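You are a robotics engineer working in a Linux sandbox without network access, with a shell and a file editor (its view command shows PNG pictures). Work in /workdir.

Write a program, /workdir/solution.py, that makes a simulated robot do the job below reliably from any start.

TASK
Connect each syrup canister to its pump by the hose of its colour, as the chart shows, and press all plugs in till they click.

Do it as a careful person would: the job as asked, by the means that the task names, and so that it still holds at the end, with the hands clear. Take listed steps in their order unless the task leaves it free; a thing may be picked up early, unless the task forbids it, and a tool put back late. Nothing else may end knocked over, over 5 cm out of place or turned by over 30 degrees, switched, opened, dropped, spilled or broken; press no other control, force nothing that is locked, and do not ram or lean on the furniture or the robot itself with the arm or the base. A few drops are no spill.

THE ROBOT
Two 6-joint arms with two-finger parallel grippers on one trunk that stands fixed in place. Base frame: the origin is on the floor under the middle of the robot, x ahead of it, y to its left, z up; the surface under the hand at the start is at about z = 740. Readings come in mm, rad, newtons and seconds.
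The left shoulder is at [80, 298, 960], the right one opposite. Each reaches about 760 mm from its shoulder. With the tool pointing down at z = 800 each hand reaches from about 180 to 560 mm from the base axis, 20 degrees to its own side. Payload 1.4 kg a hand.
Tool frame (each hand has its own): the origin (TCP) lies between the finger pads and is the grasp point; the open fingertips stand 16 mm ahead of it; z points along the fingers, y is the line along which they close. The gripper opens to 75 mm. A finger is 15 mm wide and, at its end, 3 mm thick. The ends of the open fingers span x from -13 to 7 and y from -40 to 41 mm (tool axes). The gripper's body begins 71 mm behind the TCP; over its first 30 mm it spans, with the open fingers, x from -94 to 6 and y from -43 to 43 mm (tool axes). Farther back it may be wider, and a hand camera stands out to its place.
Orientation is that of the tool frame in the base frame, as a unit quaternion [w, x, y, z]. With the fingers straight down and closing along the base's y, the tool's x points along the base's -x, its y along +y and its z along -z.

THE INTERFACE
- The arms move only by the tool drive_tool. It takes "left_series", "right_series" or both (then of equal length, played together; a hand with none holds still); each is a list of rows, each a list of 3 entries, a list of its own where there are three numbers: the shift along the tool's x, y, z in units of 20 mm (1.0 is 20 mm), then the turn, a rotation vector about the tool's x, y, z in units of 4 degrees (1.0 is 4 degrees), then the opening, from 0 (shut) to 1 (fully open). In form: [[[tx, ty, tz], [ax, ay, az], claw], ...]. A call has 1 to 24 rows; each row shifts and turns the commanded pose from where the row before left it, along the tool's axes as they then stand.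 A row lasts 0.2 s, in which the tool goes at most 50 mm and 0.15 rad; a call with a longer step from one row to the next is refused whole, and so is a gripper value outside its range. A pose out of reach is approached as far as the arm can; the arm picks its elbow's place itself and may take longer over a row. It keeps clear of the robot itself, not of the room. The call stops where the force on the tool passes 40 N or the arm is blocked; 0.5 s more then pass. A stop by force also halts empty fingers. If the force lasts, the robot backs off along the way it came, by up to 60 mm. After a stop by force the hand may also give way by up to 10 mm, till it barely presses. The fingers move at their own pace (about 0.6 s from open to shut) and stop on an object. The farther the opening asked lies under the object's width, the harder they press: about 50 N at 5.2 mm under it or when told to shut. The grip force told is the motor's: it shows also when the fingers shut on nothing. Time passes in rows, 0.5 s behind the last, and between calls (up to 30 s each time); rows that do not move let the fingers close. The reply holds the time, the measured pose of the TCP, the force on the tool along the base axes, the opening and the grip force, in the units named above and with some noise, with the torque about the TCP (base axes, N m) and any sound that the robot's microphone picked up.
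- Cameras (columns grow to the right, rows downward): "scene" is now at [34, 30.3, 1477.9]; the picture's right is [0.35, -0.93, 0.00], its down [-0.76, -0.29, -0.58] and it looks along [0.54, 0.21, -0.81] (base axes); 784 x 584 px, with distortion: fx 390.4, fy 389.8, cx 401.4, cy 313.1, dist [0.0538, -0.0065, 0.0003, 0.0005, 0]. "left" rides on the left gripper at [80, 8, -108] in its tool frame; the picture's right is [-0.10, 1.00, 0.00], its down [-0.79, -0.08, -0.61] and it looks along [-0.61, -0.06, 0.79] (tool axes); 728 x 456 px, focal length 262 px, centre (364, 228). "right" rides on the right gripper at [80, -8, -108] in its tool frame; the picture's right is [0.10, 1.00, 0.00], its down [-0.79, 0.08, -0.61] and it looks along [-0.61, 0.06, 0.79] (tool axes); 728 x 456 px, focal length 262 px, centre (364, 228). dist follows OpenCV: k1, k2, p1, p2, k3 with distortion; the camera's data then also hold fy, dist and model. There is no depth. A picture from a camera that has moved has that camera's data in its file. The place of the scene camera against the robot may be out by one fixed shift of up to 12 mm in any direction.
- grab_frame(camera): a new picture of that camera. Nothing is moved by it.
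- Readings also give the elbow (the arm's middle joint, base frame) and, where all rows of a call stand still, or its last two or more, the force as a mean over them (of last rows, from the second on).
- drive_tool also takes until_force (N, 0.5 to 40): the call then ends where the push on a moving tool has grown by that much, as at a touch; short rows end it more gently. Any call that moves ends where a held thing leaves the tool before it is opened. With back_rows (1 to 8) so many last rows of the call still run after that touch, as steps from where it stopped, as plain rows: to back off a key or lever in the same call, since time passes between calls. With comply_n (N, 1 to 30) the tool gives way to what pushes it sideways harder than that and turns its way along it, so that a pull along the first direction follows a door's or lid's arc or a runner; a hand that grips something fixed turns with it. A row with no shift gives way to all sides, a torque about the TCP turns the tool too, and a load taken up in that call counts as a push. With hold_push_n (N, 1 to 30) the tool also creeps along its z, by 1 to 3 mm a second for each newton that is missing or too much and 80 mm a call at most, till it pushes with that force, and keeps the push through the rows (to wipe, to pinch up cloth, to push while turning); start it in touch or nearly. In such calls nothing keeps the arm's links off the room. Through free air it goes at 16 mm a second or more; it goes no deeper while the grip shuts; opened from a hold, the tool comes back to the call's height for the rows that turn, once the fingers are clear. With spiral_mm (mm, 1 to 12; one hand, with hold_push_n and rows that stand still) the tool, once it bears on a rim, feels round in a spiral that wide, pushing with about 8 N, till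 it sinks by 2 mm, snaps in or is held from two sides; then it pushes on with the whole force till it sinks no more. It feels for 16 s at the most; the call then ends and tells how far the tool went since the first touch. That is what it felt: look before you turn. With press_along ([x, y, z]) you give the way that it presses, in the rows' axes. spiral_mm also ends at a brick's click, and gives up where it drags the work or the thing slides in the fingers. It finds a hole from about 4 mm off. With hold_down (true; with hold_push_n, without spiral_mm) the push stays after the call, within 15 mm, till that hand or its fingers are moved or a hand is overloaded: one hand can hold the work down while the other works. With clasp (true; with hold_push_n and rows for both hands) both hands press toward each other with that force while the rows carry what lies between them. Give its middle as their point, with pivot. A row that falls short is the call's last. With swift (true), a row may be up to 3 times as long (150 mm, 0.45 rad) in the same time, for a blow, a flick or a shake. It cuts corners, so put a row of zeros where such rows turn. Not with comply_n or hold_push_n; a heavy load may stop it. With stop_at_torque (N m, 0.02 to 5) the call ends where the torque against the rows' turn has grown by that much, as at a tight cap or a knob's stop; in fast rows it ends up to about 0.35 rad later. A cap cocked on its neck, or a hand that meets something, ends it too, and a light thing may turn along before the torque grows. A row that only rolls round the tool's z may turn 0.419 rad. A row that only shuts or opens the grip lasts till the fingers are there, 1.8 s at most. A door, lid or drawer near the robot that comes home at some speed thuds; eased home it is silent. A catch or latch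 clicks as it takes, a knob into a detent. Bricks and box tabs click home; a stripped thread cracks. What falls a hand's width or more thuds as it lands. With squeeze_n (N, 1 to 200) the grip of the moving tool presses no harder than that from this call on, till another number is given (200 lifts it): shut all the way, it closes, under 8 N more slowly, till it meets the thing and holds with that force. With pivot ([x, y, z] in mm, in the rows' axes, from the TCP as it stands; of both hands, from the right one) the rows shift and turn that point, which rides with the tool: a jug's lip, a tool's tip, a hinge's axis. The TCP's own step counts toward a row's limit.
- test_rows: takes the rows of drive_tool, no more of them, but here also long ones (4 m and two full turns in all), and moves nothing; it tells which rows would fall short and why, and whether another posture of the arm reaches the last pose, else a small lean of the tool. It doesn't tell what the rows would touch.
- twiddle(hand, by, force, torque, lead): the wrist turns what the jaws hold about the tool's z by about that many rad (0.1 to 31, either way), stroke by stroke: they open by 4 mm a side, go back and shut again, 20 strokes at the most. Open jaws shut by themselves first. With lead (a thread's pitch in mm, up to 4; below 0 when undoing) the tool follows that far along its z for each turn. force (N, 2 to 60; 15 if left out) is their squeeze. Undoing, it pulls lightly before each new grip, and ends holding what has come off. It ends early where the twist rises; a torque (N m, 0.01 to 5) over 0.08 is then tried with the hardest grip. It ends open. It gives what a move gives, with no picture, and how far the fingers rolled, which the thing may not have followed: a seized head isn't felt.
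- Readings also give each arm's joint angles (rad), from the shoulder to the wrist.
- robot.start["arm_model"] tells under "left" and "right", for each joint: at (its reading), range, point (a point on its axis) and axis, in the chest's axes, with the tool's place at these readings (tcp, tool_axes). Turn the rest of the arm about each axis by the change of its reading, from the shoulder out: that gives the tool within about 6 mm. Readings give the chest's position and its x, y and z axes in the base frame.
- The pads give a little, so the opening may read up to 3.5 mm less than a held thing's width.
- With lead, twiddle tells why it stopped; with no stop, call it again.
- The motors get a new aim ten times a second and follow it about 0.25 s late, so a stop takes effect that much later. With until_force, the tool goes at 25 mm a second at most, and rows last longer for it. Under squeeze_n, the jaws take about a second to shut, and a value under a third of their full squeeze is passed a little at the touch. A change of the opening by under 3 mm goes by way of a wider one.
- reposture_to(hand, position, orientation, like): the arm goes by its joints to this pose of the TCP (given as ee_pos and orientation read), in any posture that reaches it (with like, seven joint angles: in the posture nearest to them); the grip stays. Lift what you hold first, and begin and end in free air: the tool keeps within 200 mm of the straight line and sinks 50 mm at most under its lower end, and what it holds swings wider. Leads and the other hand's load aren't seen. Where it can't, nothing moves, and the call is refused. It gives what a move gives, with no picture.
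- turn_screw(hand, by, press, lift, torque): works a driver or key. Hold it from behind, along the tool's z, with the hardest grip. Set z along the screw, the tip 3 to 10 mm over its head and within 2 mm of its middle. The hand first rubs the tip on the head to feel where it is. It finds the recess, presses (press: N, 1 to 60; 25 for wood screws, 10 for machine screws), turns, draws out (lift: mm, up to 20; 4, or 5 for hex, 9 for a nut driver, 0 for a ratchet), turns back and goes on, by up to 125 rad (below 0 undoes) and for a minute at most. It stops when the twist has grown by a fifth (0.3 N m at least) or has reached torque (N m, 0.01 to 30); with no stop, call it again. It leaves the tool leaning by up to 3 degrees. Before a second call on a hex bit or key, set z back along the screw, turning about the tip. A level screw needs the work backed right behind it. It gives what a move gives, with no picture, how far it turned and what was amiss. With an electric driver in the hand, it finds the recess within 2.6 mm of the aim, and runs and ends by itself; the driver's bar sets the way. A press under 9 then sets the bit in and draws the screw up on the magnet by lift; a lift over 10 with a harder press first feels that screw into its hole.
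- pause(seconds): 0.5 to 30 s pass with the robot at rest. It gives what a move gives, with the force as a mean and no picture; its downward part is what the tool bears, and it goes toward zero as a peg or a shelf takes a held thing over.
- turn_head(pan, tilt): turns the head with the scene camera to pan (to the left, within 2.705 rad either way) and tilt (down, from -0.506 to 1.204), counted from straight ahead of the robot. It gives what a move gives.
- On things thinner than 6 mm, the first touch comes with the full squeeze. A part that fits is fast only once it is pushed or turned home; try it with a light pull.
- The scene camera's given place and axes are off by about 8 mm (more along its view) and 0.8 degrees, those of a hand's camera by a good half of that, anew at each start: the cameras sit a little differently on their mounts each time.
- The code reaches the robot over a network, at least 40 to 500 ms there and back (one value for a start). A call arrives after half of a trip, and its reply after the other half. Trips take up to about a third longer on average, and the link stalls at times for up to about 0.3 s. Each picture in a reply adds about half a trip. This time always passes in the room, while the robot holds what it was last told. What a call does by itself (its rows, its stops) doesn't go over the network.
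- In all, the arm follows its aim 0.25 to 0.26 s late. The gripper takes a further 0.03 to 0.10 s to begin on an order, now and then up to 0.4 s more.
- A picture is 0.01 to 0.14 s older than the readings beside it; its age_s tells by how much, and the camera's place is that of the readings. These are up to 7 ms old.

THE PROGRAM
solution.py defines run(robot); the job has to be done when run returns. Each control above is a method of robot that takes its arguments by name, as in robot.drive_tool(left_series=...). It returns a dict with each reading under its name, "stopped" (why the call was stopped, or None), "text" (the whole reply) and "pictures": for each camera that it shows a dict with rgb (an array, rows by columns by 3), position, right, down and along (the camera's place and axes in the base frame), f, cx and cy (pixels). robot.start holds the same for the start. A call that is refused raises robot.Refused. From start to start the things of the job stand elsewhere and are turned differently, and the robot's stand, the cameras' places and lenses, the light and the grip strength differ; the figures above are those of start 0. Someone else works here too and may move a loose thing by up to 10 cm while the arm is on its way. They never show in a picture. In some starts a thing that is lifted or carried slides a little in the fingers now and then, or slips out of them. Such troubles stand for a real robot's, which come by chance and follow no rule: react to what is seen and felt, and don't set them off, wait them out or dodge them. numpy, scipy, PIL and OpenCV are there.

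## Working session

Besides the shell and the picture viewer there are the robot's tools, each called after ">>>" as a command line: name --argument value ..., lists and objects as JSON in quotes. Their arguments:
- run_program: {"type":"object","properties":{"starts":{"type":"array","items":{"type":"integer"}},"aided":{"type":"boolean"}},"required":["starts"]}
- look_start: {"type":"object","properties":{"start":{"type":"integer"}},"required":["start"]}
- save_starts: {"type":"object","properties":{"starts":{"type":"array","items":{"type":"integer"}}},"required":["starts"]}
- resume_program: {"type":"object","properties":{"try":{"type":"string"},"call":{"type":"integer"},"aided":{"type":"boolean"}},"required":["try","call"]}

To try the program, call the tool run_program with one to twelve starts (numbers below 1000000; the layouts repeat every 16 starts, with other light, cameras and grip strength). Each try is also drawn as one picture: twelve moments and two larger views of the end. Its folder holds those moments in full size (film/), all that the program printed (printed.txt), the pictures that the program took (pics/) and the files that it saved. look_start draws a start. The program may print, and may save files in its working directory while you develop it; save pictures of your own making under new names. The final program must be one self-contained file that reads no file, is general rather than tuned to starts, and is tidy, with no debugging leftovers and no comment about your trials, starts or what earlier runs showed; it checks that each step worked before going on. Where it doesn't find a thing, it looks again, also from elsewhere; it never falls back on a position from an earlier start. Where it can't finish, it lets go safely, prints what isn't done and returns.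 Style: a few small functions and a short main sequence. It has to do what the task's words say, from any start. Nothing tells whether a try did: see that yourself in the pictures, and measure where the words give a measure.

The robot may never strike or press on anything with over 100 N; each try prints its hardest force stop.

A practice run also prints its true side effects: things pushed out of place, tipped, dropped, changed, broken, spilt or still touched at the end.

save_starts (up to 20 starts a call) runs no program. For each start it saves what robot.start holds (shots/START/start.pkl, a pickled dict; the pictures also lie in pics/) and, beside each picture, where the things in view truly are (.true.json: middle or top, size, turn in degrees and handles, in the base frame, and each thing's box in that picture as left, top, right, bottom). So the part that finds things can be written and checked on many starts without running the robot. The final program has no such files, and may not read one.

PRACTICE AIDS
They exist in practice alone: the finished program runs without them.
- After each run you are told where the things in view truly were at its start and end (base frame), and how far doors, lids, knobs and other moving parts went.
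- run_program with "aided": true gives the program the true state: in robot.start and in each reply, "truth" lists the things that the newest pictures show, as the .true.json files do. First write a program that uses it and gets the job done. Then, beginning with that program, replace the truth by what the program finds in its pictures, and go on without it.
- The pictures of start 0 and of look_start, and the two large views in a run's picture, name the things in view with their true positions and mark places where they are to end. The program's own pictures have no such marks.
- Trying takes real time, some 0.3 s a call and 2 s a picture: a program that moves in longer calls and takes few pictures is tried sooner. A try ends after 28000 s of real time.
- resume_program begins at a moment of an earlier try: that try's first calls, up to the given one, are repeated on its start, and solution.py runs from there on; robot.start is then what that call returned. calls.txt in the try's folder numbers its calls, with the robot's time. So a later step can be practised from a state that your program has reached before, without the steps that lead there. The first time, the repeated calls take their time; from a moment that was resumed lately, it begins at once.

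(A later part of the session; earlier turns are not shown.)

```bash
cd /workdir/dev; cat s4_planning.py
```

```text
from s3_vision import *

# ---------------------------------------------------------------- planning

# The robot's own plate and the feet of its arms, as boxes in the base frame.
ROBOT = np.array([[[-250, -445, 790], [169, 445, 848]],
                  [[0, 248, 848], [122, 352, 1005]], [[0, -352, 848], [122, -248, 1005]]])
FINGER = np.array([[4, 2, 14, 2], [-7, 2, 14, 2], [0, 6, -14, 6], [-33, 6, -17, 6], [-46, 8, -32, 8], [-3, 10, -42, 9],
                   [-31, 10, -45, 9], [-59, 10, -48, 9], [-72, 11, -63, 10], [-6, 12, -66, 12], [-85, 12, -79, 12]], float)
HAND = np.array([[-8, 30, -85, 14], [-8, -30, -85, 14], [-80, 30, -85, 14], [-80, -30, -85, 14],
                 [-44, 0, -115, 42], [-44, 0, -166, 40], [40, 0, -104, 15], [80, 0, -108, 22]], float)
FINGER_CORNERS = np.array([[6, 0, 16], [-9, 0, 16]])
HELD_OPENING, FULL_DEPTH, HOVER = 12.0, 5.7, 45.0

# Angles between the fingers and the pin, each with what speaks against it. A hose that has been handled stays bent,
# and fingers that slant over it would press on its hump and rock the plug back.
INSERTING_ANGLES = [(np.radians(a), c) for a, c in ((55, 0), (60, 0.5), (50, 0.5), (65, 2), (44, 1.5))]
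STEEP_ANGLES = [(np.radians(a), c) for a, c in ((75, 0), (70, 1), (65, 3), (60, 4.5), (55, 5))]
MOVING_ANGLES = [(np.radians(a), c) for a, c in ((90, 0), (75, 0), (105, 0), (60, 0.3), (120, 0.5),
                                                  (-90, 0), (-75, 0), (-105, 0), (-60, 0.5), (-120, 0.5))]
TWISTS = sorted(((skew / 18) ** 2 + abs(roll) / 80, np.radians(skew), np.radians(roll))
                for skew in (0, 10, -10, 20, -20, 30, -30) for roll in (0, 13, -13, 25, -25, 50, -50, 80, -80, 115, -115, 150, -150))

Hold = namedtuple("Hold", "cost place held q opening")
Plan = namedtuple("Plan", "cost side plug angle grasp goal seats")
NO_HOLD, NO_PLAN = Hold(np.inf, *[None] * 4), Plan(np.inf, *[None] * 6)


def cheapest(options, default=None):
    return min((o for o in options if o and o[0] < np.inf), key=lambda o: o[0], default=default)


def plug_in_hand(angle, depth=FULL_DEPTH):
    """A held plug's frame in the tool's: z runs along the pin, and x across it to the fingertips, depth beyond."""
    pin = np.array([np.sin(angle), 0, np.cos(angle)])
    deep = np.sign(angle) * np.array([-pin[2], 0, pin[0]])
    return frame(pin, deep, pin * ((FINGER_CORNERS @ pin).max() - 3.2) + deep * ((FINGER_CORNERS @ deep).max() - depth))


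def box_gaps(points, boxes):
    """How far each point is from the nearest box; negative inside."""
    beyond = np.maximum(boxes[:, 0] - points[:, None], points[:, None] - boxes[:, 1])
    return (np.linalg.norm(np.maximum(beyond, 0), axis=2) + np.minimum(beyond.max(2), 0)).min(1)


class Room:
    """What stands and lies round the arms."""

    def __init__(self, calibration):
        self.calibration, self.linkage = calibration, calibration.linkage
        self.outline, self.chart, self.bars = None, CANISTERS, None
        self.hoses, self.seated, self.loose_ends = {}, {}, {}
        self.unsure, self.snagged, self.bent = set(), set(), set()
        self.shunned, self.corrections = {side: [] for side in SIDES}, {colour: [] for colour in HUES}

    def map_out(self, scene):
        """Notes the table's edges and the chart's place; gives the chart's rows."""
        doser = self.calibration.doser
        self.outline, rows = find_table(scene, doser), chart_rows(scene, doser)
        self.chart, self.bars = chart_box(rows, doser, (-250, -250), (170, 72), 10), chart_box(rows, doser, (-73, -165), (73, 13), 10)
        return rows

    def sort_colours(self, shot):
        sort_colours(shot, self.calibration.doser, self.outline, self.bars)
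        return shot

    def socket(self, number):
        return apply(self.calibration.doser, MARKS[number])

    def sockets_of(self, colour):
        return [number for number, own in self.seated.items() if own == colour]

    def arches(self):
        """Points along the hoses that rise from sockets, to their other socket or to their loose end."""
        points = [[0, 0, -1e4]]
        for colour in HUES:
            ends = [self.socket(number) + 30 * UP for number in self.sockets_of(colour)]
            ends += [self.loose_ends[colour]] if len(ends) == 1 and colour in self.loose_ends else []
            for t in np.linspace(0, np.pi, 12) if len(ends) == 2 else []:
                rise = max(135 - 0.35 * np.linalg.norm(ends[0] - ends[1]), 40)
                points.append((ends[0] + ends[1]) / 2 + (ends[0] - ends[1]) / 2 * np.cos(t) + UP * rise * np.sin(t))
        return np.array(points)

    def thickets(self, carried=None):
        """Boxes in the doser's frame that hold whatever may rise from the sockets, but for the hose that is carried."""
        boxes = [HOUSING]
        for colour in set(self.seated.values()) - {carried}:
            ends = MARKS[self.sockets_of(colour)]
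            low, high = ends.min(0), ends.max(0)
            if high[2] > 0:
                boxes.append([[-20, low[1] - 70, -1e3], [160, high[1] + 70, 155]])
            elif colour in self.loose_ends:
                line = np.linspace(low, apply(invert(self.calibration.doser), self.loose_ends[colour]), 10)[:7]
                boxes += [[[x - 30, y - 30, -1e3], [x + 30, y + 30, z + 85]] for x, y, z in line]
            else:
                boxes.append([[-150, low[1] - 200, -1e3], [50, low[1] + 200, 85]])
        return np.array(boxes)

    def tangle(self, side, q, thickets):
        """How deep the arm gets among the hoses in a posture."""
        centres, radii, _ = self.balls(side, q, 40)
        return max(0, 15 - (box_gaps(apply(invert(self.calibration.doser), centres), thickets) - radii).min())

    def balls(self, side, q, opening):
        """Balls that fill the fingers, the hand and the forearm; the first four are the fingertips."""
        T, P, _ = self.linkage[side].chain(q)
        finger = FINGER + [0, opening / 2, 0, 0]
        hand = np.vstack([np.stack([finger, finger * [1, -1, 1, 1]], 1).reshape(-1, 4), HAND])
        wrist = apply(T, self.linkage[side].wrist)
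        motor = wrist + 1.65 * (P[4] - wrist)
        rest = [motor, motor + 0.55 * (P[3] - wrist), P[3], (P[3] + P[2]) / 2]
        return np.vstack([apply(T, hand[:, :3]), *rest]), np.r_[hand[:, 3], 42, 42, 42, 38], P

    def refuses(self, side, q, opening, give=0.0):
        """Whether the robot would not go to the aim that brings about a posture, for it goes by its readings."""
        aim = q - self.calibration.joint_error(side, q) + give
        centres, radii, _ = self.balls(side, aim, opening)
        return self.linkage[side].margin(aim) < 0 or (box_gaps(centres, ROBOT) - radii).min() < 4

    def strain(self, side, q, opening, wish=15.0, arches=None):
        """0 for a posture with room to spare, more for a tight one, and infinite for one that cannot be."""
        margin = self.linkage[side].margin(q)
        if margin < 0.04:
            return np.inf
        centres, radii, P = self.balls(side, q, opening)
        plugs = [MARKS[number] + [[-7, -7, 0], [7, 7, 32]] for number in self.seated]
        own = box_gaps(centres, ROBOT)
        gaps = np.minimum(own, box_gaps(apply(invert(self.calibration.doser), centres),
                                        np.array([HOUSING, CANISTERS, RACK, self.chart] + plugs)))
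        gaps[:-2] = np.minimum(gaps[:-2], distances(centres[:-2], np.linspace(P[1], P[2], 6)).min(1) - 42)
        gaps, heights = gaps - radii, centres[:, 2] - radii - self.calibration.table
        if gaps[4:].min() < 2 or gaps.min() < -1 or heights.min() < -3.5:
            return np.inf
        if (margin < 0.12 or (own - radii).min() < 45) and self.refuses(side, q, opening):
            return np.inf
        cost = 2 * max(0, 1 - margin / 0.3) ** 2 + (np.maximum(0, 1 - np.minimum(gaps, heights)[4:] / wish) ** 2).sum()
        cost += 3 * sum(abs(q - other).max() < 0.2 for other in self.shunned[side])
        if arches is not None:
            cost += 0.3 * np.clip(1 - (distances(centres, arches).min(1) - radii) / 30, 0, 2).sum()
        return cost

    def hides(self, point, eye):
        """Whether the doser or the robot is in the line of sight to a point."""
        line = np.linspace(eye, point, 30)
        return (box_gaps(line, ROBOT).min() < 12
                or box_gaps(apply(invert(self.calibration.doser), line), np.array([HOUSING, CANISTERS])).min() < 6)

    def clutter(self, plug, colour):
        """How much other hoses and the table's edge speak against gripping a plug where it lies."""
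        others = np.vstack([np.full((1, 3), 1e4)] + [p for c, p in self.hoses.items() if c != colour])
        along, _, aside = apply(invert(frame(np.cross(plug.pin, UP), plug.pin, plug.centre)), others).T
        nearest = np.hypot(np.maximum(abs(along + 8) - 16, 0), aside).min()
        return 8 * np.clip(1.5 - nearest / 16, 0, 1) + max(0, 2 - room_on_table(self.outline, plug.centre) / 25) ** 2

    def bend(self, plug, colour):
        """Whether a hose that lies free curves to the left (1) or to the right (-1) as seen from before its plug."""
        points = apply(invert(lying(plug)), self.hoses[colour])
        return -1 if points[np.linalg.norm(points, axis=1) < 130, 1].sum() > 0 else 1

    def course(self, socket):
        """The direction, from the doser's x axis, in which the hose of a seated plug runs to its far end."""
        points = apply(invert(self.calibration.doser), self.hoses[self.seated[socket]])[:, :2] - MARKS[socket, :2]
        x, y = np.median(sorted([[0, 1], *points[np.linalg.norm(points, axis=1) < 300]], key=np.linalg.norm)[-60:], axis=0)
        return np.arctan2(y, x)

    def peril(self, point):
        """How much speaks against a hose's end at a point: the table's edge, and the robot's plate that hides it."""
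        return max(0, 3 - room_on_table(self.outline, point) / 20) ** 2 + max(0, ROBOT[0, 1, 0] + 45 - point[0]) / 8

    def sweep(self, side, a, keys, b):
        """Postures that lead from a through the keys to b, with the TCP going straight from each to the next."""
        linkage, path = self.linkage[side], [a]
        keys = [linkage.key(a), *keys, linkage.key(b)]
        for u, v in zip(keys, keys[1:]):
            for key in np.linspace(u, v, int(max(np.linalg.norm((v - u)[:3]) / 35, abs(v - u)[3:].max() / 0.25)) + 2)[1:]:
                path.append(linkage.reach(path[-1], key))
                if path[-1] is None:
                    return None
        return path + [b]

    def rated(self, side, path, opening, cost=0.0, carried=None):
        """A path with its cost."""
        if path is None:
            return None
        thickets = self.thickets(carried)
        for q in path[1:-1]:
            cost += 0.15 + self.strain(side, q, opening, 45) / 3 + self.tangle(side, q, thickets) / (30 if carried else 8)
            if cost == np.inf:
                return None
        return cost, path

    def route(self, side, a, b, opening):
        """A free way for the empty hand: direct, or up, round the arm's foot and down."""
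        linkage = self.linkage[side]
        keys = np.linspace(linkage.key(a), linkage.key(b), 5)
        x, y = (keys[[0, -1], :2] - linkage.base[:2]).T
        bearings, radii = np.linspace(*np.arctan2(y, x), 5), np.linspace(*np.hypot(x, y), 5)
        paths = [list(np.linspace(a, b, int(abs(a - b).max() / 0.08) + 2))]
        for height, limits in itertools.product((130, 200, 270, 330), ((0, 1e3), (340, 480))):
            out = np.r_[radii[0], np.clip(radii[1:-1], *limits), radii[-1]]
            round_ = linkage.base[:2] + (out * [np.cos(bearings), np.sin(bearings)]).T
            paths.append(self.sweep(side, a, np.c_[round_, np.maximum(keys[:, 2], self.calibration.table + height), keys[:, 3:]], b))
        best = cheapest(self.rated(side, path, opening) for path in paths)


def hold(room, side, held, place, opening, cost=0.0, arches=None):
    """How the hand would hold a plug at a place; it must also be able to come down to it."""
    tool, linkage = place @ invert(held), room.linkage[side]
    q = linkage.solve(tool)
    cost += room.strain(side, q, opening, arches=arches)
    for height, wider in ((HOVER, 12), (30, 6), (15, 0)):
        if cost < np.inf:
            cost += room.strain(side, linkage.solve(shifted(tool, height * UP)), opening + wider) / 5
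    return Hold(cost, place, held, q, opening)


def hover_tool(hold_):
    return shifted(hold_.place @ invert(hold_.held), HOVER * UP)


def lying(plug, skew=0.0, roll=0.0):
    """The frame in which to grip a plug from above. Skew fingers squeeze it forward, so they take it farther ahead."""
    pin = turn(skew * UP) @ plug.pin
    return frame(pin, -UP, plug.centre + 6 * (pin - plug.pin) + 5 * abs(skew) * pin) @ pose(turn(roll * UP), np.zeros(3))


def plan_grasp(room, side, plug, angle):
    """The best way to take a plug. A hand that leans aside reaches less deep, for one finger meets the table first.
    Over a plug that stands, it opens wide to pass the hose."""
    on_top = box_gaps(apply(invert(room.calibration.doser), [plug.centre - 20 * UP]), HOUSING[None])[0] < 0
    best, height = NO_HOLD, max(plug.centre[2] - room.calibration.table - on_top * (DOSER_HEIGHT + 2.5), 4 if on_top else 6.5)
    for cost, skew, roll in TWISTS:
        if cost >= best.cost:
            break
        place = lying(plug, skew, roll)
        depth = min(FULL_DEPTH, (height - 9 * abs(place[2, 1])) / max(-place[2, 0], 0.1))
        if depth > 2.8 and place[2, 0] < 0.35:
            for opening, more in [(40, 0), (22, 0.8)] if plug.pin[2] < -0.4 else [(22, 0)]:
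                best = cheapest([best, hold(room, side, plug_in_hand(angle, depth), place, opening + 22 * abs(skew),
                                            cost + more + 0.4 * (FULL_DEPTH - depth) * (1 + FULL_DEPTH - depth))], best)
    return best


def plan_seat(room, side, socket, angle, wish=0.0):
    """The best way to hold a plug in a socket, and to press it, with the hand's bearing near the wish."""
    arches, ahead, held, linkage = room.arches(), room.calibration.doser[:3, 0], plug_in_hand(angle), room.linkage[side]
    seats = [hold(room, side, held, frame(-UP, turn(bearing * UP) @ ahead, room.socket(socket) + GRIP_FRONT * UP),
                  26, (bearing - wish) ** 2 * (0.5 + 3 * abs(wish)), arches) for bearing in np.radians(np.arange(-105, 106, 15))]
    for seat in sorted((s for s in seats if s.cost < np.inf), key=lambda s: s.cost):
        if not any(room.refuses(side, seat.q, HELD_OPENING, linkage.give(seat.q, held, force)) for force in (10, 22)):
            return seat
    return NO_HOLD


class Planner:
    """Plans how a plug of a colour gets into the first of its open sockets: straight away, or by way of a stage,
    which is a better place on the table. The anchor is the socket in which the hose's other end sits."""

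    def __init__(self, room, colour, sockets):
        self.room, self.colour, self.doser = room, colour, room.calibration.doser
        self.socket, self.last = sockets[0], sockets[-1]
        self.anchor = next(map(room.socket, room.sockets_of(colour)), None)
        self.onward = Planner(room, colour, sockets[1:]) if sockets[1:] else None
        self.seat = functools.cache(lambda side, angle: plan_seat(room, side, self.socket, angle))

    def direct(self, plug, sides, only=None):
        best, humped = NO_PLAN, self.colour in self.room.bent and plug.pin[2] > -0.4
        for side, (angle, cost) in itertools.product(sides, STEEP_ANGLES if humped else INSERTING_ANGLES):
            seat = self.seat(side, angle) if only in (None, angle) else NO_HOLD
            if cost + seat.cost < best.cost:
                grasp = plan_grasp(self.room, side, plug, angle)
                plan = Plan(cost + seat.cost + grasp.cost, side, plug, angle, grasp, seat._replace(held=grasp.held), True)
                best = cheapest([best, plan], best)
        return best

    def ease(self, plug):
        """The cost of taking a plug from a place to the socket, with 12 mm to spare toward the doser."""
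        angle = INSERTING_ANGLES[0][0]
        place = shifted(lying(plug), 12 * self.doser[:3, 0])
        return min(hold(self.room, side, plug_in_hand(angle), place, 26, self.seat(side, angle).cost).cost for side in SIDES)

    def stages(self):
        """Places before the doser from which a plug is easily taken, best first."""
        stages, middle = [], 0 if self.anchor is None else apply(invert(self.doser), self.anchor)[1]
        for x, y, yaw in itertools.product((-110, -135, -160), np.arange(-330, 331, 30), np.radians(np.arange(90, 271, 22.5))):
            local = Plug(np.array([x, middle + y, 6.5 - DOSER_HEIGHT]), heading(yaw), 1)
            plug = Plug(apply(self.doser, local.centre), self.doser[:3, :3] @ local.pin, 1)
            if self.anchor is None:
                hose = local.centre - np.outer([90, 180, 270], local.pin)
                cost = 2 * (box_gaps(hose, np.array([HOUSING, CANISTERS])).min() < 30)
                cost += max(0, 2 - room_on_table(self.room.outline, apply(self.doser, hose[-1])) / 70) ** 2
            else:
                out = (plug.centre - self.anchor) * [1, 1, 0]
                cost = ((np.linalg.norm(out) - 185) / 25) ** 2 + 8 * (1 - unit(out) @ plug.pin)
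            if cost < 4:
                stages.append((cost + self.ease(plug) + self.room.clutter(plug, self.colour) / 2, plug))
        return sorted((s for s in stages if s[0] < np.inf), key=lambda s: s[0])

    def staging(self, side, plug, angle, grasp, cost=0.0, best=NO_PLAN):
        """The plan that lays a plug down at a stage, if it is better than the best so far."""
        for ease, stage in self.stages:
            if cost + grasp.cost + ease >= best.cost:
                break
            if np.linalg.norm(stage.centre - plug.centre) > 25 or stage.pin @ plug.pin < 0.9:
                goal = hold(self.room, side, grasp.held, lying(stage), 26)
                best = cheapest([best, Plan(cost + grasp.cost + ease + goal.cost, side, plug, angle, grasp, goal, False)], best)
        return best

    def best(self, plug, sides=SIDES):
        best = self.direct(plug, sides)
        for side, (angle, cost) in itertools.product(sides, MOVING_ANGLES + INSERTING_ANGLES[2::2]):
            if 5.5 + cost < best.cost:
                best = self.staging(side, plug, angle, plan_grasp(self.room, side, plug, angle), 5 + cost, best)
        return best

    def revised(self, plan, plug):
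        """The plan for a plug that is now known better; it keeps its angle if that still does."""
        same = self.direct(plug, [plan.side], plan.angle) if plan.seats else NO_PLAN
        return same if same.cost < plan.cost + 0.5 else self.best(plug, [plan.side])

    def pulling(self, socket, course, seats):
        """The plan that takes a plug out of a socket, and lays it down or seats it again. It is then turned so that
        its hose, which keeps its bend, swings from its course toward the best landing."""
        best, plug, swing = NO_PLAN, Plug(self.room.socket(socket) + GRIP_FRONT * UP, -UP, 1), 0.0
        if seats and self.onward:
            x, y, _ = (cheapest(self.landings(np.sign(course)))[1] - self.room.socket(self.socket)) @ self.doser[:3, :3]
            swing = np.clip(np.arctan2(y, x) - course, -1.1, 1.1)
        for side, (angle, cost) in itertools.product(SIDES, INSERTING_ANGLES):
            grasp = plan_seat(self.room, side, socket, angle, -swing / 2)
            if seats:
                goal = plan_seat(self.room, side, self.socket, angle, swing / 2)
                best = cheapest([best, Plan(cost + grasp.cost + goal.cost, side, plug, angle, grasp, goal, True)], best)
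            else:
                best = self.staging(side, plug, angle, grasp, cost, best)
        return best

    def landings(self, bend):
        """Where the loose end may come down when the first plug is seated, each with its cost: on the side to which
        the hose curves. Its spring then takes that end outward, till it stands on its pin."""
        room, socket, options = self.room, self.room.socket(self.socket) * [1, 1, 0] + (self.room.calibration.table + 15) * UP, []
        courses = np.radians(np.arange(80, 141, 5))
        outs = [self.doser[:3, :3] @ heading(bend * course) for course in courses]
        costs = [min(self.onward.ease(Plug(socket + 262 * out, unit(out - UP), 1)) + room.peril(socket + 262 * out), 8) for out in outs]
        for x, y in ((-115, 190), (-130, 170), (-145, 150), (-160, 130), (-175, 110)):
            chances = np.exp(-((courses - np.arctan2(y + 50, x + 35) + 0.15) / 0.2) ** 2)
            cost = np.average(costs + 4 * (courses < np.pi / 2), weights=chances)
            options.append((cost, socket + self.doser[:3, :3] @ [x, bend * y, 0], -bend * self.doser[:3, 1]))
        return options

    def outlook(self, plug):
        """The cost of the second end, if this plug is the first."""
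        return min(cost for cost, _, _ in self.landings(self.room.bend(plug, self.colour))) if self.onward else 0

    def trails(self, plan, a, b, bend):
        """Ways that lift a loose hose clear of the table and lay it out behind the held plug."""
        linkage, table, place = self.room.linkage[plan.side], self.room.calibration.table, plan.goal.place
        start, end = linkage.key(a), linkage.key(b)
        x, y, _ = apply(invert(self.doser), start[:3])
        front, pin = apply(self.doser, [min(x, -150), y, 0]), (linkage.tool(a) @ plan.grasp.held)[:3, 2]
        landings = self.landings(bend) if plan.seats else [(c, apply(place, -s * UP), place[:3, 2]) for c, s in ((0, 230), (2, 160))]
        for (cost, spot, way), height, share in itertools.product(landings, (280, 240, 200), (1, 0.6)):
            keys = [linkage.key_for(frame(direction, -UP, np.r_[point[:2], table + height]) @ invert(plan.grasp.held))
                    for direction, point in ((pin + 0.8 * way, front), (share * way + (1 - share) * pin, spot + 100 * way))]
            over = linkage.reach(b, keys[1])
            if over is not None:
                short = np.linalg.norm(linkage.key(over)[:3] - keys[1][:3])
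                astray = 1 - unit((linkage.tool(over) @ plan.grasp.held)[:3, 2] * [1, 1, 0]) @ way
                over_hand = max(0, -unit(spot - place[:3, 3]) @ place[:3, 0] - 0.7)
                halfway = (keys[1] + end) / 2
                if plan.seats:
                    halfway[:2] += 0.2 * (keys[1] - end)[:2]
                halfway[2] = max(halfway[2] - 30, end[2] + 30)
                yield cost + (280 - height) / 20 + 3 * astray + short / 15 + 8 * over_hand, keys + [halfway]

    def swings(self, plan, a, b):
        """Ways that do not stretch a hose whose other end is connected."""
        start, end = (self.room.linkage[plan.side].key(q) for q in (a, b))
        for pull, height in itertools.product((0.15, 0.35, 0.5), (215, 235) if plan.seats else (80, 130, 180)):
            keys = np.array([start, end])
            keys[0, :2] += pull * (self.anchor - start[:3])[:2]
            keys[:, 2] = np.maximum(keys[:, 2], min(start[2] + 20, self.room.calibration.table + 215))
            keys[:, 2] = np.maximum(keys[:, 2], self.room.calibration.table + height)
            yield max(0, distances(keys[:, :3], self.anchor[None] + 30 * UP).max() - 215) / 10, keys

    def unhook(self, side, a):
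        """A way that draws a hose up from between the canisters, where it may be caught, and brings it forward."""
        linkage, over = self.room.linkage[side], self.room.socket(self.last)
        start, front = linkage.key(a), over - 240 * self.doser[:3, 0]
        for height, bearing in itertools.product(self.room.calibration.table + np.array([430, 390, 350]), (0, -0.6, 0.6)):
            tool = frame(turn(bearing * UP) @ (over - linkage.base) * [1, 1, 0] - 200 * UP, -UP, np.r_[over[:2], height])
            keys = [start + [0, 0, 150, 0, 0, 0], linkage.key_for(tool), linkage.key_for(pose(tool[:3, :3], np.r_[front[:2], height]))]
            end = linkage.reach(a, keys[-1])
            if end is not None and self.room.rated(side, self.room.sweep(side, a, keys[:-1], end), HELD_OPENING):
                return self.room.sweep(side, a, keys[:-1], end)
        return [a]

    def carry(self, plan, a, bend):
        """The way of the held plug from the posture a to the hover over its goal."""
        b = self.room.linkage[plan.side].solve(hover_tool(plan.goal))
        best, above = (np.inf, None, None), self.room.linkage[plan.side].key(b) + [0, 0, 45, 0, 0, 0]
        ways = list(self.trails(plan, a, b, bend) if self.anchor is None else self.swings(plan, a, b))
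        for cost, keys in sorted(ways + [(cost + 1.5, [*keys, above]) for cost, keys in ways], key=lambda o: o[0]):
            if 2 * cost + 5 < best[0]:
                rated = self.room.rated(plan.side, self.room.sweep(plan.side, a, keys, b), HELD_OPENING, 2 * cost, self.colour)
                best = cheapest([best, rated and (*rated, keys)], best)
        log('landing', bend, best[1] and (best[2][min(1, len(best[2]) - 2 + (self.anchor is None))][:3] - plan.goal.place[:3, 3]).round(), round(best[0], 1))  #dev
        return best[1]
```

```bash
cd /workdir/dev; cat s5_arm.py s1_geometry.py dev_log.py
```

```text
from s4_planning import *

# ---------------------------------------------------------------- moving an arm

class Arm:
    """One arm. Postures are true joint angles; aims and readings are those that its motors know."""

    def __init__(self, robot, side, room):
        self.robot, self.side, self.room = robot, side, room
        self.linkage, self.calibration = room.linkage[side], room.calibration
        self.play, self.heard, self.claw = 0.0, "", 75.0
        self.note(robot.start)
        self.aim = self.reading

    def note(self, reply):
        self.reply, self.opening = reply, reply[self.side + "_opening"]
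        R = Rotation.from_quat(np.roll(reply[self.side + "_orientation"], -1)).as_matrix()
        self.reading = self.linkage.solve(pose(R, reply[self.side + "_ee_pos"]))
        heard = "".join(line for line in reply["text"].splitlines() if line.startswith("heard"))
        self.heard += heard
        if "pop" in heard:
            self.room.unsure.update(list(self.room.seated)[-1:])

    def error(self, q):
        return self.calibration.joint_error(self.side, q, self.play)

    @property
    def q(self):
        return self.reading + self.error(self.reading)

    @property
    def tool(self):
        return self.linkage.tool(self.q)

    def solve(self, tool):
        q = self.linkage.solve(tool)
        if self.linkage.margin(q) < -0.05:
            raise Trouble(f"the {self.side} arm cannot reach that pose")
        return q

    def drive(self, aims, pace=40.0):
        """Leads the motors through aims, with rows of at most pace mm."""
        aims = np.array([self.aim, *aims])
        steps = np.array([gap(self.linkage.tool(a), self.linkage.tool(b)) + (abs(a - b).max(),) for a, b in zip(aims, aims[1:])])
        effort = np.cumsum(np.r_[0, (steps / [pace, 0.125, 0.18]).max(1) + 1e-6])
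        ticks = np.linspace(0, effort[-1], int(effort[-1]) + 2)
        aims = np.column_stack([np.interp(ticks, effort, column) for column in aims.T])
        for first in range(0, len(aims) - 1, 24):
            self.send(aims[first:first + 25])

    def send(self, aims):
        poses = [self.linkage.tool(q) for q in aims]
        moves = [invert(A) @ B for A, B in zip(poses, poses[1:])]
        rows = [[list(D[:3, 3] / 20), list(np.degrees(turn_vector(D[:3, :3])) / 4), self.claw / 75] for D in moves]
        try:
            self.note(self.robot.drive_tool(**{self.side + "_series": rows}))
        except self.robot.Refused as refusal:
            raise Trouble(f"a move of the {self.side} arm was refused: {refusal}")
        swing = [d for d in aims[-1, 0] - aims[:, 0] if abs(d) > 0.004]
        self.aim, self.play = aims[-1], -np.radians(0.1) * np.sign(swing[-1]) if swing else self.play
        amiss = [line for line in self.reply["text"].splitlines() if "out of reach" in line or "leant on" in line]
        if self.reply["stopped"] or amiss:
            self.give_up(f"the {self.side} arm was stopped: {self.reply['stopped'] or amiss[0]}")

    def give_up(self, reason):
        """Makes the pose that the arm has got to its commanded one, shuns it from now on, and reports the trouble."""
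        self.aim, reply = self.reading, self.reply
        self.room.shunned[self.side].append(self.q)
        try:
            self.note(self.robot.reposture_to(hand=self.side, position=reply[self.side + "_ee_pos"],
                                              orientation=reply[self.side + "_orientation"], like=reply[self.side + "_joint angles"]))
        except self.robot.Refused:
            pass
        raise Trouble(reason)

    def follow(self, path, pace=40.0):
        """Moves through postures in free air."""
        if path is None:
            raise Trouble(f"the {self.side} arm finds no free way")
        self.drive([q - self.error(q) for q in path], pace)
        miss, twist = gap(self.tool, self.linkage.tool(path[-1]))
        if miss > 22 or twist > 0.15:
            log('SHORT', self.reading, self.aim, self.reply[self.side + '_ft_force'], self.reply[self.side + '_joint angles'])  #dev
            self.give_up(f"the {self.side} arm fell {miss:.0f} mm short")

    def travel(self, q, claw):
        self.claw = claw
        self.follow(self.room.route(self.side, self.q, q, min(claw, 50)))

    def shift(self, *steps, pace=15.0):
        """Moves the hand by one shift after the other, turning it only where the wrist's range demands that."""
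        path, key = [self.q], self.linkage.key(self.q)
        for step in steps:
            for part in np.linspace(0, 1, int(np.linalg.norm(step) / 20) + 2)[1:]:
                q = self.linkage.reach(path[-1], key + np.r_[part * step, 0, 0, 0])
                path += [q] if self.linkage.margin(q) > 0 else []
            key[:3] += step
        self.follow(path, pace)

    def settle(self, q, point):
        """Works against the joints' friction till a point of the tool is where it would be in the posture q."""
        for _ in range(4):
            if np.linalg.norm(self.linkage.jacobian(q, point) @ (q - self.q)) > 0.9:
                self.drive([self.aim + np.clip(q - self.q, -0.03, 0.03)])

    def grip(self, claw):
        if claw != self.claw:
            self.claw = claw
            self.drive([self.aim])

    def squeeze(self, force):
        self.note(self.robot.drive_tool(**{self.side + "_series": 3 * [[[0, 0, 0], [0, 0, 0], 0]]}, squeeze_n=force))

    def look(self):
        shot = Shot(self.side, self.robot.grab_frame(camera=self.side)["pictures"][self.side], self.play)
        self.calibration.place(shot)
        return shot

    def way_back(self, tool):
        """The shift that draws the hand back along its fingers, from under the hoses, as far as there is room."""
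        shifts = [-length * tool[:3, 2] for length in (80, 50, 25)]
        return next((s for s in shifts if self.room.strain(self.side, self.linkage.solve(shifted(tool, s)), 26) < np.inf), 15 * UP)

    def back_off(self):
        self.grip(max(self.claw, 26))
        self.shift(self.way_back(self.tool), 35 * UP)

    def park(self):
        """Lets go, and takes the hand back, up and aside, out of the scene camera's view."""
        out = 1 if self.side == "left" else -1
        q = self.solve(frame(-UP, [0, -out, 0], [110, 560 * out, 1010]))
        for move in 4 * [self.back_off, lambda: self.travel(q, self.claw)]:
            try:
                if abs(q - self.q).max() > 0.1:
                    move()
            except Trouble as trouble:
                print(trouble)
"""Connects six syrup canisters to their pumps with the coloured hoses that the chart names.

Lengths are in mm and angles in rad. Poses are 4 x 4 matrices in the base frame.
"""
import functools
import itertools
from collections import Counter, namedtuple

import cv2
import numpy as np
from scipy.optimize import least_squares, linear_sum_assignment
from scipy.spatial.transform import Rotation

SIDES = ("left", "right")
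UP = np.array([0.0, 0.0, 1.0])

# The doser, in its own frame: the origin lies on its top amid the pump sockets, x away from the robot.
ROW = 56.0 * (2.5 - np.arange(6))
MARKS = np.array([[x, y, z] for x, z in ((0, 0), (90.8, 63.7), (-50, -33.7)) for y in ROW])
MARK_NORMALS = np.array([UP] * 12 + [[-1, 0, 0]] * 6)
DOSER_HEIGHT = 60.0
NOMINAL_TABLE = 740.0

# A plug, along its axis from its middle.
PLUG_BACK, GRIP_BACK, GRIP_FRONT, PIN_TIP = -21.5, -14.5, 7.5, 20.5
GRIP_RADIUS, PIN_RADIUS, HOSE_RADIUS = 6.2, 2.8, 2.5
PIN_LENGTH = PIN_TIP - GRIP_FRONT

STIFFNESS = np.array([80.0, 80, 80, 10, 10, 10])  # of the joints, in N m per rad


class Trouble(Exception):
    """A step did not work."""


# ---------------------------------------------------------------- geometry

def unit(v):
    return np.asarray(v, float) / np.linalg.norm(v)


def turn(vector):
    return cv2.Rodrigues(np.asarray(vector, float))[0]


def turn_vector(R):
    return Rotation.from_matrix(R).as_rotvec()


def heading(angle):
    return np.array([np.cos(angle), np.sin(angle), 0.0])


def pose(R, p):
    T = np.eye(4)
    T[:3, :3], T[:3, 3] = R, p
    return T


def pose_from_axes(axes, p):
    return pose(Rotation.from_matrix(np.column_stack(axes)).as_matrix(), p)


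def frame(z, x, p):
    """The pose at p with its z axis along z and its x axis as near to x as can be."""
    z = unit(z)
    x = unit(x - z * np.dot(x, z))
    return pose(np.column_stack([x, np.cross(z, x), z]), p)


def shifted(T, by):
    return pose(T[:3, :3], T[:3, 3] + by)


def invert(T):
    return pose(T[:3, :3].T, -T[:3, :3].T @ T[:3, 3])


def apply(T, points):
    return np.asarray(points, float) @ T[:3, :3].T + T[:3, 3]


def gap(A, B):
    """The distance and the angle between two poses."""
    cosine = (np.trace(A[:3, :3].T @ B[:3, :3]) - 1) / 2
    return np.linalg.norm(A[:3, 3] - B[:3, 3]), np.arccos(np.clip(cosine, -1, 1))


class Linkage:
    """The kinematics of one arm."""

    def __init__(self, start, side):
        model, joints = start["arm_model"][side], [0, 1, 3, 4, 5, 6]
        chest = np.array(start["chest position"])
        self.q0 = np.array(model["at"])[joints]
        self.low, self.high = np.array(model["range"])[joints].T
        self.points = np.array(model["point"])[joints] + chest
        self.axes = np.array([unit(a) for a in np.array(model["axis"])[joints]])
        self.tool0 = pose_from_axes(model["tool_axes"], model["tcp"] + chest)
        T, P, A = self.chain(np.array([0, 0, 1, 1, 1, 0]) * np.pi / 2)
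        self.sign = A[0, 2].round()
        self.base = np.array([P[0, 0], P[0, 1], P[1, 2]])
        self.shoulder, self.upper = P[1, 0] - P[0, 0], P[2, 2] - P[1, 2]
        self.fore, self.link = (P[3] - P[2])[[0, 2]], P[3, 2] - P[4, 2]
        self.wrist = apply(invert(T), [P[5, 0], P[5, 1], P[4, 2]])

    def chain(self, q):
        """The tool's pose, a point on each joint's axis, and these axes."""
        R, p, points, axes = np.eye(3), np.zeros(3), [], []
        for point, axis, angle in zip(self.points, self.axes, q - self.q0):
            points.append(R @ point + p)
            axes.append(R @ axis)
            R = R @ turn(axis * angle)
            p = points[-1] - R @ point
        return pose(R, p) @ self.tool0, np.array(points), np.array(axes)

    def tool(self, q):
        return self.chain(q)[0]

    def jacobian(self, q, point):
        """How a point in the tool's frame moves with each joint."""
        T, P, A = self.chain(q)
        return np.cross(A, apply(T, point) - P).T

    def solve(self, T):
        """The joint angles of a tool pose, elbow up, or None if it is too far."""
        W = apply(T, self.wrist) - self.base
        azimuth = np.arctan2(W[1], W[0])
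        R = turn(-azimuth * UP) @ T[:3, :3]
        lean, pitch = np.arcsin(np.clip(R[1, 2], -1, 1)), np.arctan2(-R[0, 2], -R[2, 2])
        x = (turn([0, pitch, 0]) @ turn([lean, 0, 0])).T @ R[:, 0]
        out = np.hypot(W[0], W[1]) - self.shoulder + self.link * np.sin(pitch)
        rise, fore = W[2] + self.link * np.cos(pitch), np.hypot(*self.fore)
        cosine = (out ** 2 + rise ** 2 - self.upper ** 2 - fore ** 2) / (2 * self.upper * fore)
        if abs(cosine) > 1:
            return None
        bend = np.arccos(cosine)
        q2 = np.arctan2(out, rise) - np.arctan2(fore * np.sin(bend), self.upper + fore * np.cos(bend))
        q3 = bend + np.arctan2(self.fore[1], self.fore[0])
        return np.array([self.sign * azimuth, q2, q3, pitch + np.pi - q2 - q3,
                         np.pi / 2 - self.sign * lean, -self.sign * np.arctan2(-x[1], -x[0])])

    def key(self, q):
        """A posture as the TCP's place, the sum of the three pitch joints and the last two angles."""
        return np.r_[self.tool(q)[:3, 3], q[1:4].sum(), q[4:]]

    def key_for(self, T):
        """The key that comes nearest to a tool pose, even if that is out of reach."""
        wrist = apply(T, self.wrist)
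        q = self.solve(shifted(T, self.base + 300 * unit((wrist - self.base) * [1, 1, 0]) - wrist))
        return np.r_[T[:3, 3], q[1:4].sum(), np.clip(q[4:], self.low[4:] + 0.15, self.high[4:] - 0.15)]

    def reach(self, q, key):
        """The posture of a key, sought from q on, or None. The wrist pitches only as far as it can, and a place that
        is too far is drawn in."""
        q, point = np.r_[q[:4], key[4:]], key[:3]
        for _ in range(20):
            pitch = key[3] - q[1] - q[2]
            q[3] = np.clip(pitch, self.low[3] + 0.05, self.high[3] - 0.05)
            T, P, A = self.chain(q)
            if q[2] < 0.62:
                point = point - 10 * unit((point - self.base) * [1, 1, 0])
            elif np.linalg.norm(point - T[:3, 3]) < 1:
                return q
            J = np.cross(A, T[:3, 3] - P).T
            step = np.linalg.lstsq(J[:, :3] - np.outer(J[:, 3], [0, 1, 1]) * (q[3] == pitch), point - T[:3, 3], rcond=None)[0]
            q[:3] += step / max(1, abs(step).max() / 0.3)
            q[2] = max(q[2], 0.6)
        return None

    def margin(self, q):
        """How far the joints stay from their limits and from a straight elbow."""
        return -1.0 if q is None else min((q - self.low).min(), (self.high - q).min(), q[2] - 0.5)

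    def give(self, q, held, force):
        """How far the soft joints yield when a held plug presses along its pin. Beyond 9 N it also pushes ahead, which
        relieves the wrist."""
        push = (self.tool(q) @ held)[:3, :3] @ [max(0, force - 9), 0, force]
        return self.jacobian(q, apply(held, PIN_TIP * UP)).T @ push / 1000 / STIFFNESS

    def weight(self, q):
        """A rough figure for the torque of the arm's weight on each joint, in N m."""
        T, P, A = self.chain(q)
        wrist = apply(T, self.wrist)
        centres = np.array([(P[1] + P[2]) / 2, (P[2] + P[3]) / 2, (P[3] + wrist) / 2, wrist, apply(T, [-38, 0, -90])])
        carried = np.triu(np.ones((6, 6)))[:, 1:] * [1.2, 0.9, 0.45, 0.4, 0.8]
        moment = carried @ centres - carried.sum(1)[:, None] * P
        return (np.cross(moment, -0.00981 * UP) * A).sum(1)
import pickle, time
np.set_printoptions(precision=2, suppress=True, linewidth=220)
MOST_STEPS = 28
SPY, NOTES = [], []
def fmt(a):
    if isinstance(a, Plug): return 'Plug(%s yaw %.0f dip %.0f q %.2f)' % (a.centre.round(1), np.degrees(np.arctan2(a.pin[1], a.pin[0])), -np.degrees(np.arcsin(a.pin[2])), a.quality)
    if isinstance(a, Plan):
        if a.goal is None: return 'None'
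        d = a.goal.place[:3, 0 if a.seats else 2]
        return 'Plan(%s %s a%.0f cost %.1f g %.1f open %.0f roll %.0f s %.1f goal %s dir %.0f)' % ('direct' if a.seats else 'STAGE', a.side, np.degrees(a.angle), a.cost, a.grasp.cost, a.grasp.opening, np.degrees(np.arcsin(a.grasp.place[2, 1])), a.goal.cost, a.goal.place[:2, 3].round(), np.degrees(np.arctan2(d[1], d[0])))
    if isinstance(a, list): return '[' + ', '.join(map(fmt, a)) + ']'
    return str(a)
def log(*args, shot=None, **keep):
    spy = SPY[-1] if SPY else None
    print('%5.0f c%d p%d' % ((spy.clock, spy.calls, spy.pic) if spy else (0, 0, 0)), *map(fmt, args))
    if spy and (shot is not None or keep):
        if shot is not None: keep.update(T=shot.T, read=shot.read, camera=shot.camera, play=shot.play)
        if 'plug' in keep: keep['plug'] = tuple(keep['plug'])
        NOTES.append(dict(keep, tag=args[0], pic=spy.pic, colour=spy.colour, truth=spy.truth)); pickle.dump(NOTES, open('notes.pkl', 'wb'))
class Spy:
    def __init__(self, robot):
        self.robot, self.start, self.Refused = robot, robot.start, robot.Refused
        self.clock = self.calls = self.pic = 0; self.colour = ''; self.truth = None; SPY.append(self)
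    def __getattr__(self, name):
        def call(**kw):
            r = getattr(self.robot, name)(**kw); self.calls += 1; self.clock = r.get('clock', self.clock)
            odd = [l for l in r['text'].split('\n') if l and not l.startswith(('stops so far', 'left_', 'right_', 'chest', 'head pan', 'clock', 'left joints', 'right joints'))]
            if name == 'grab_frame':
                self.pic = self.calls; self.truth = r.get('truth')
                t = [(t['centre'], t['yaw'], t['tilt']) for t in self.truth or [] if t['name'] == self.colour + ' hose plug']
                if t: print('          truth', kw['camera'], t)
                odd = [l for l in odd if 'heard' in l]
            if odd or r.get('stopped'): print('          !!', name, r.get('stopped'), odd)
            return r
        return call
import builtins
def print(*a):
    with open('log.txt', 'a') as f: builtins.print(*a, file=f)
    if 'connected' in str(a[0]): builtins.print(*a)
```

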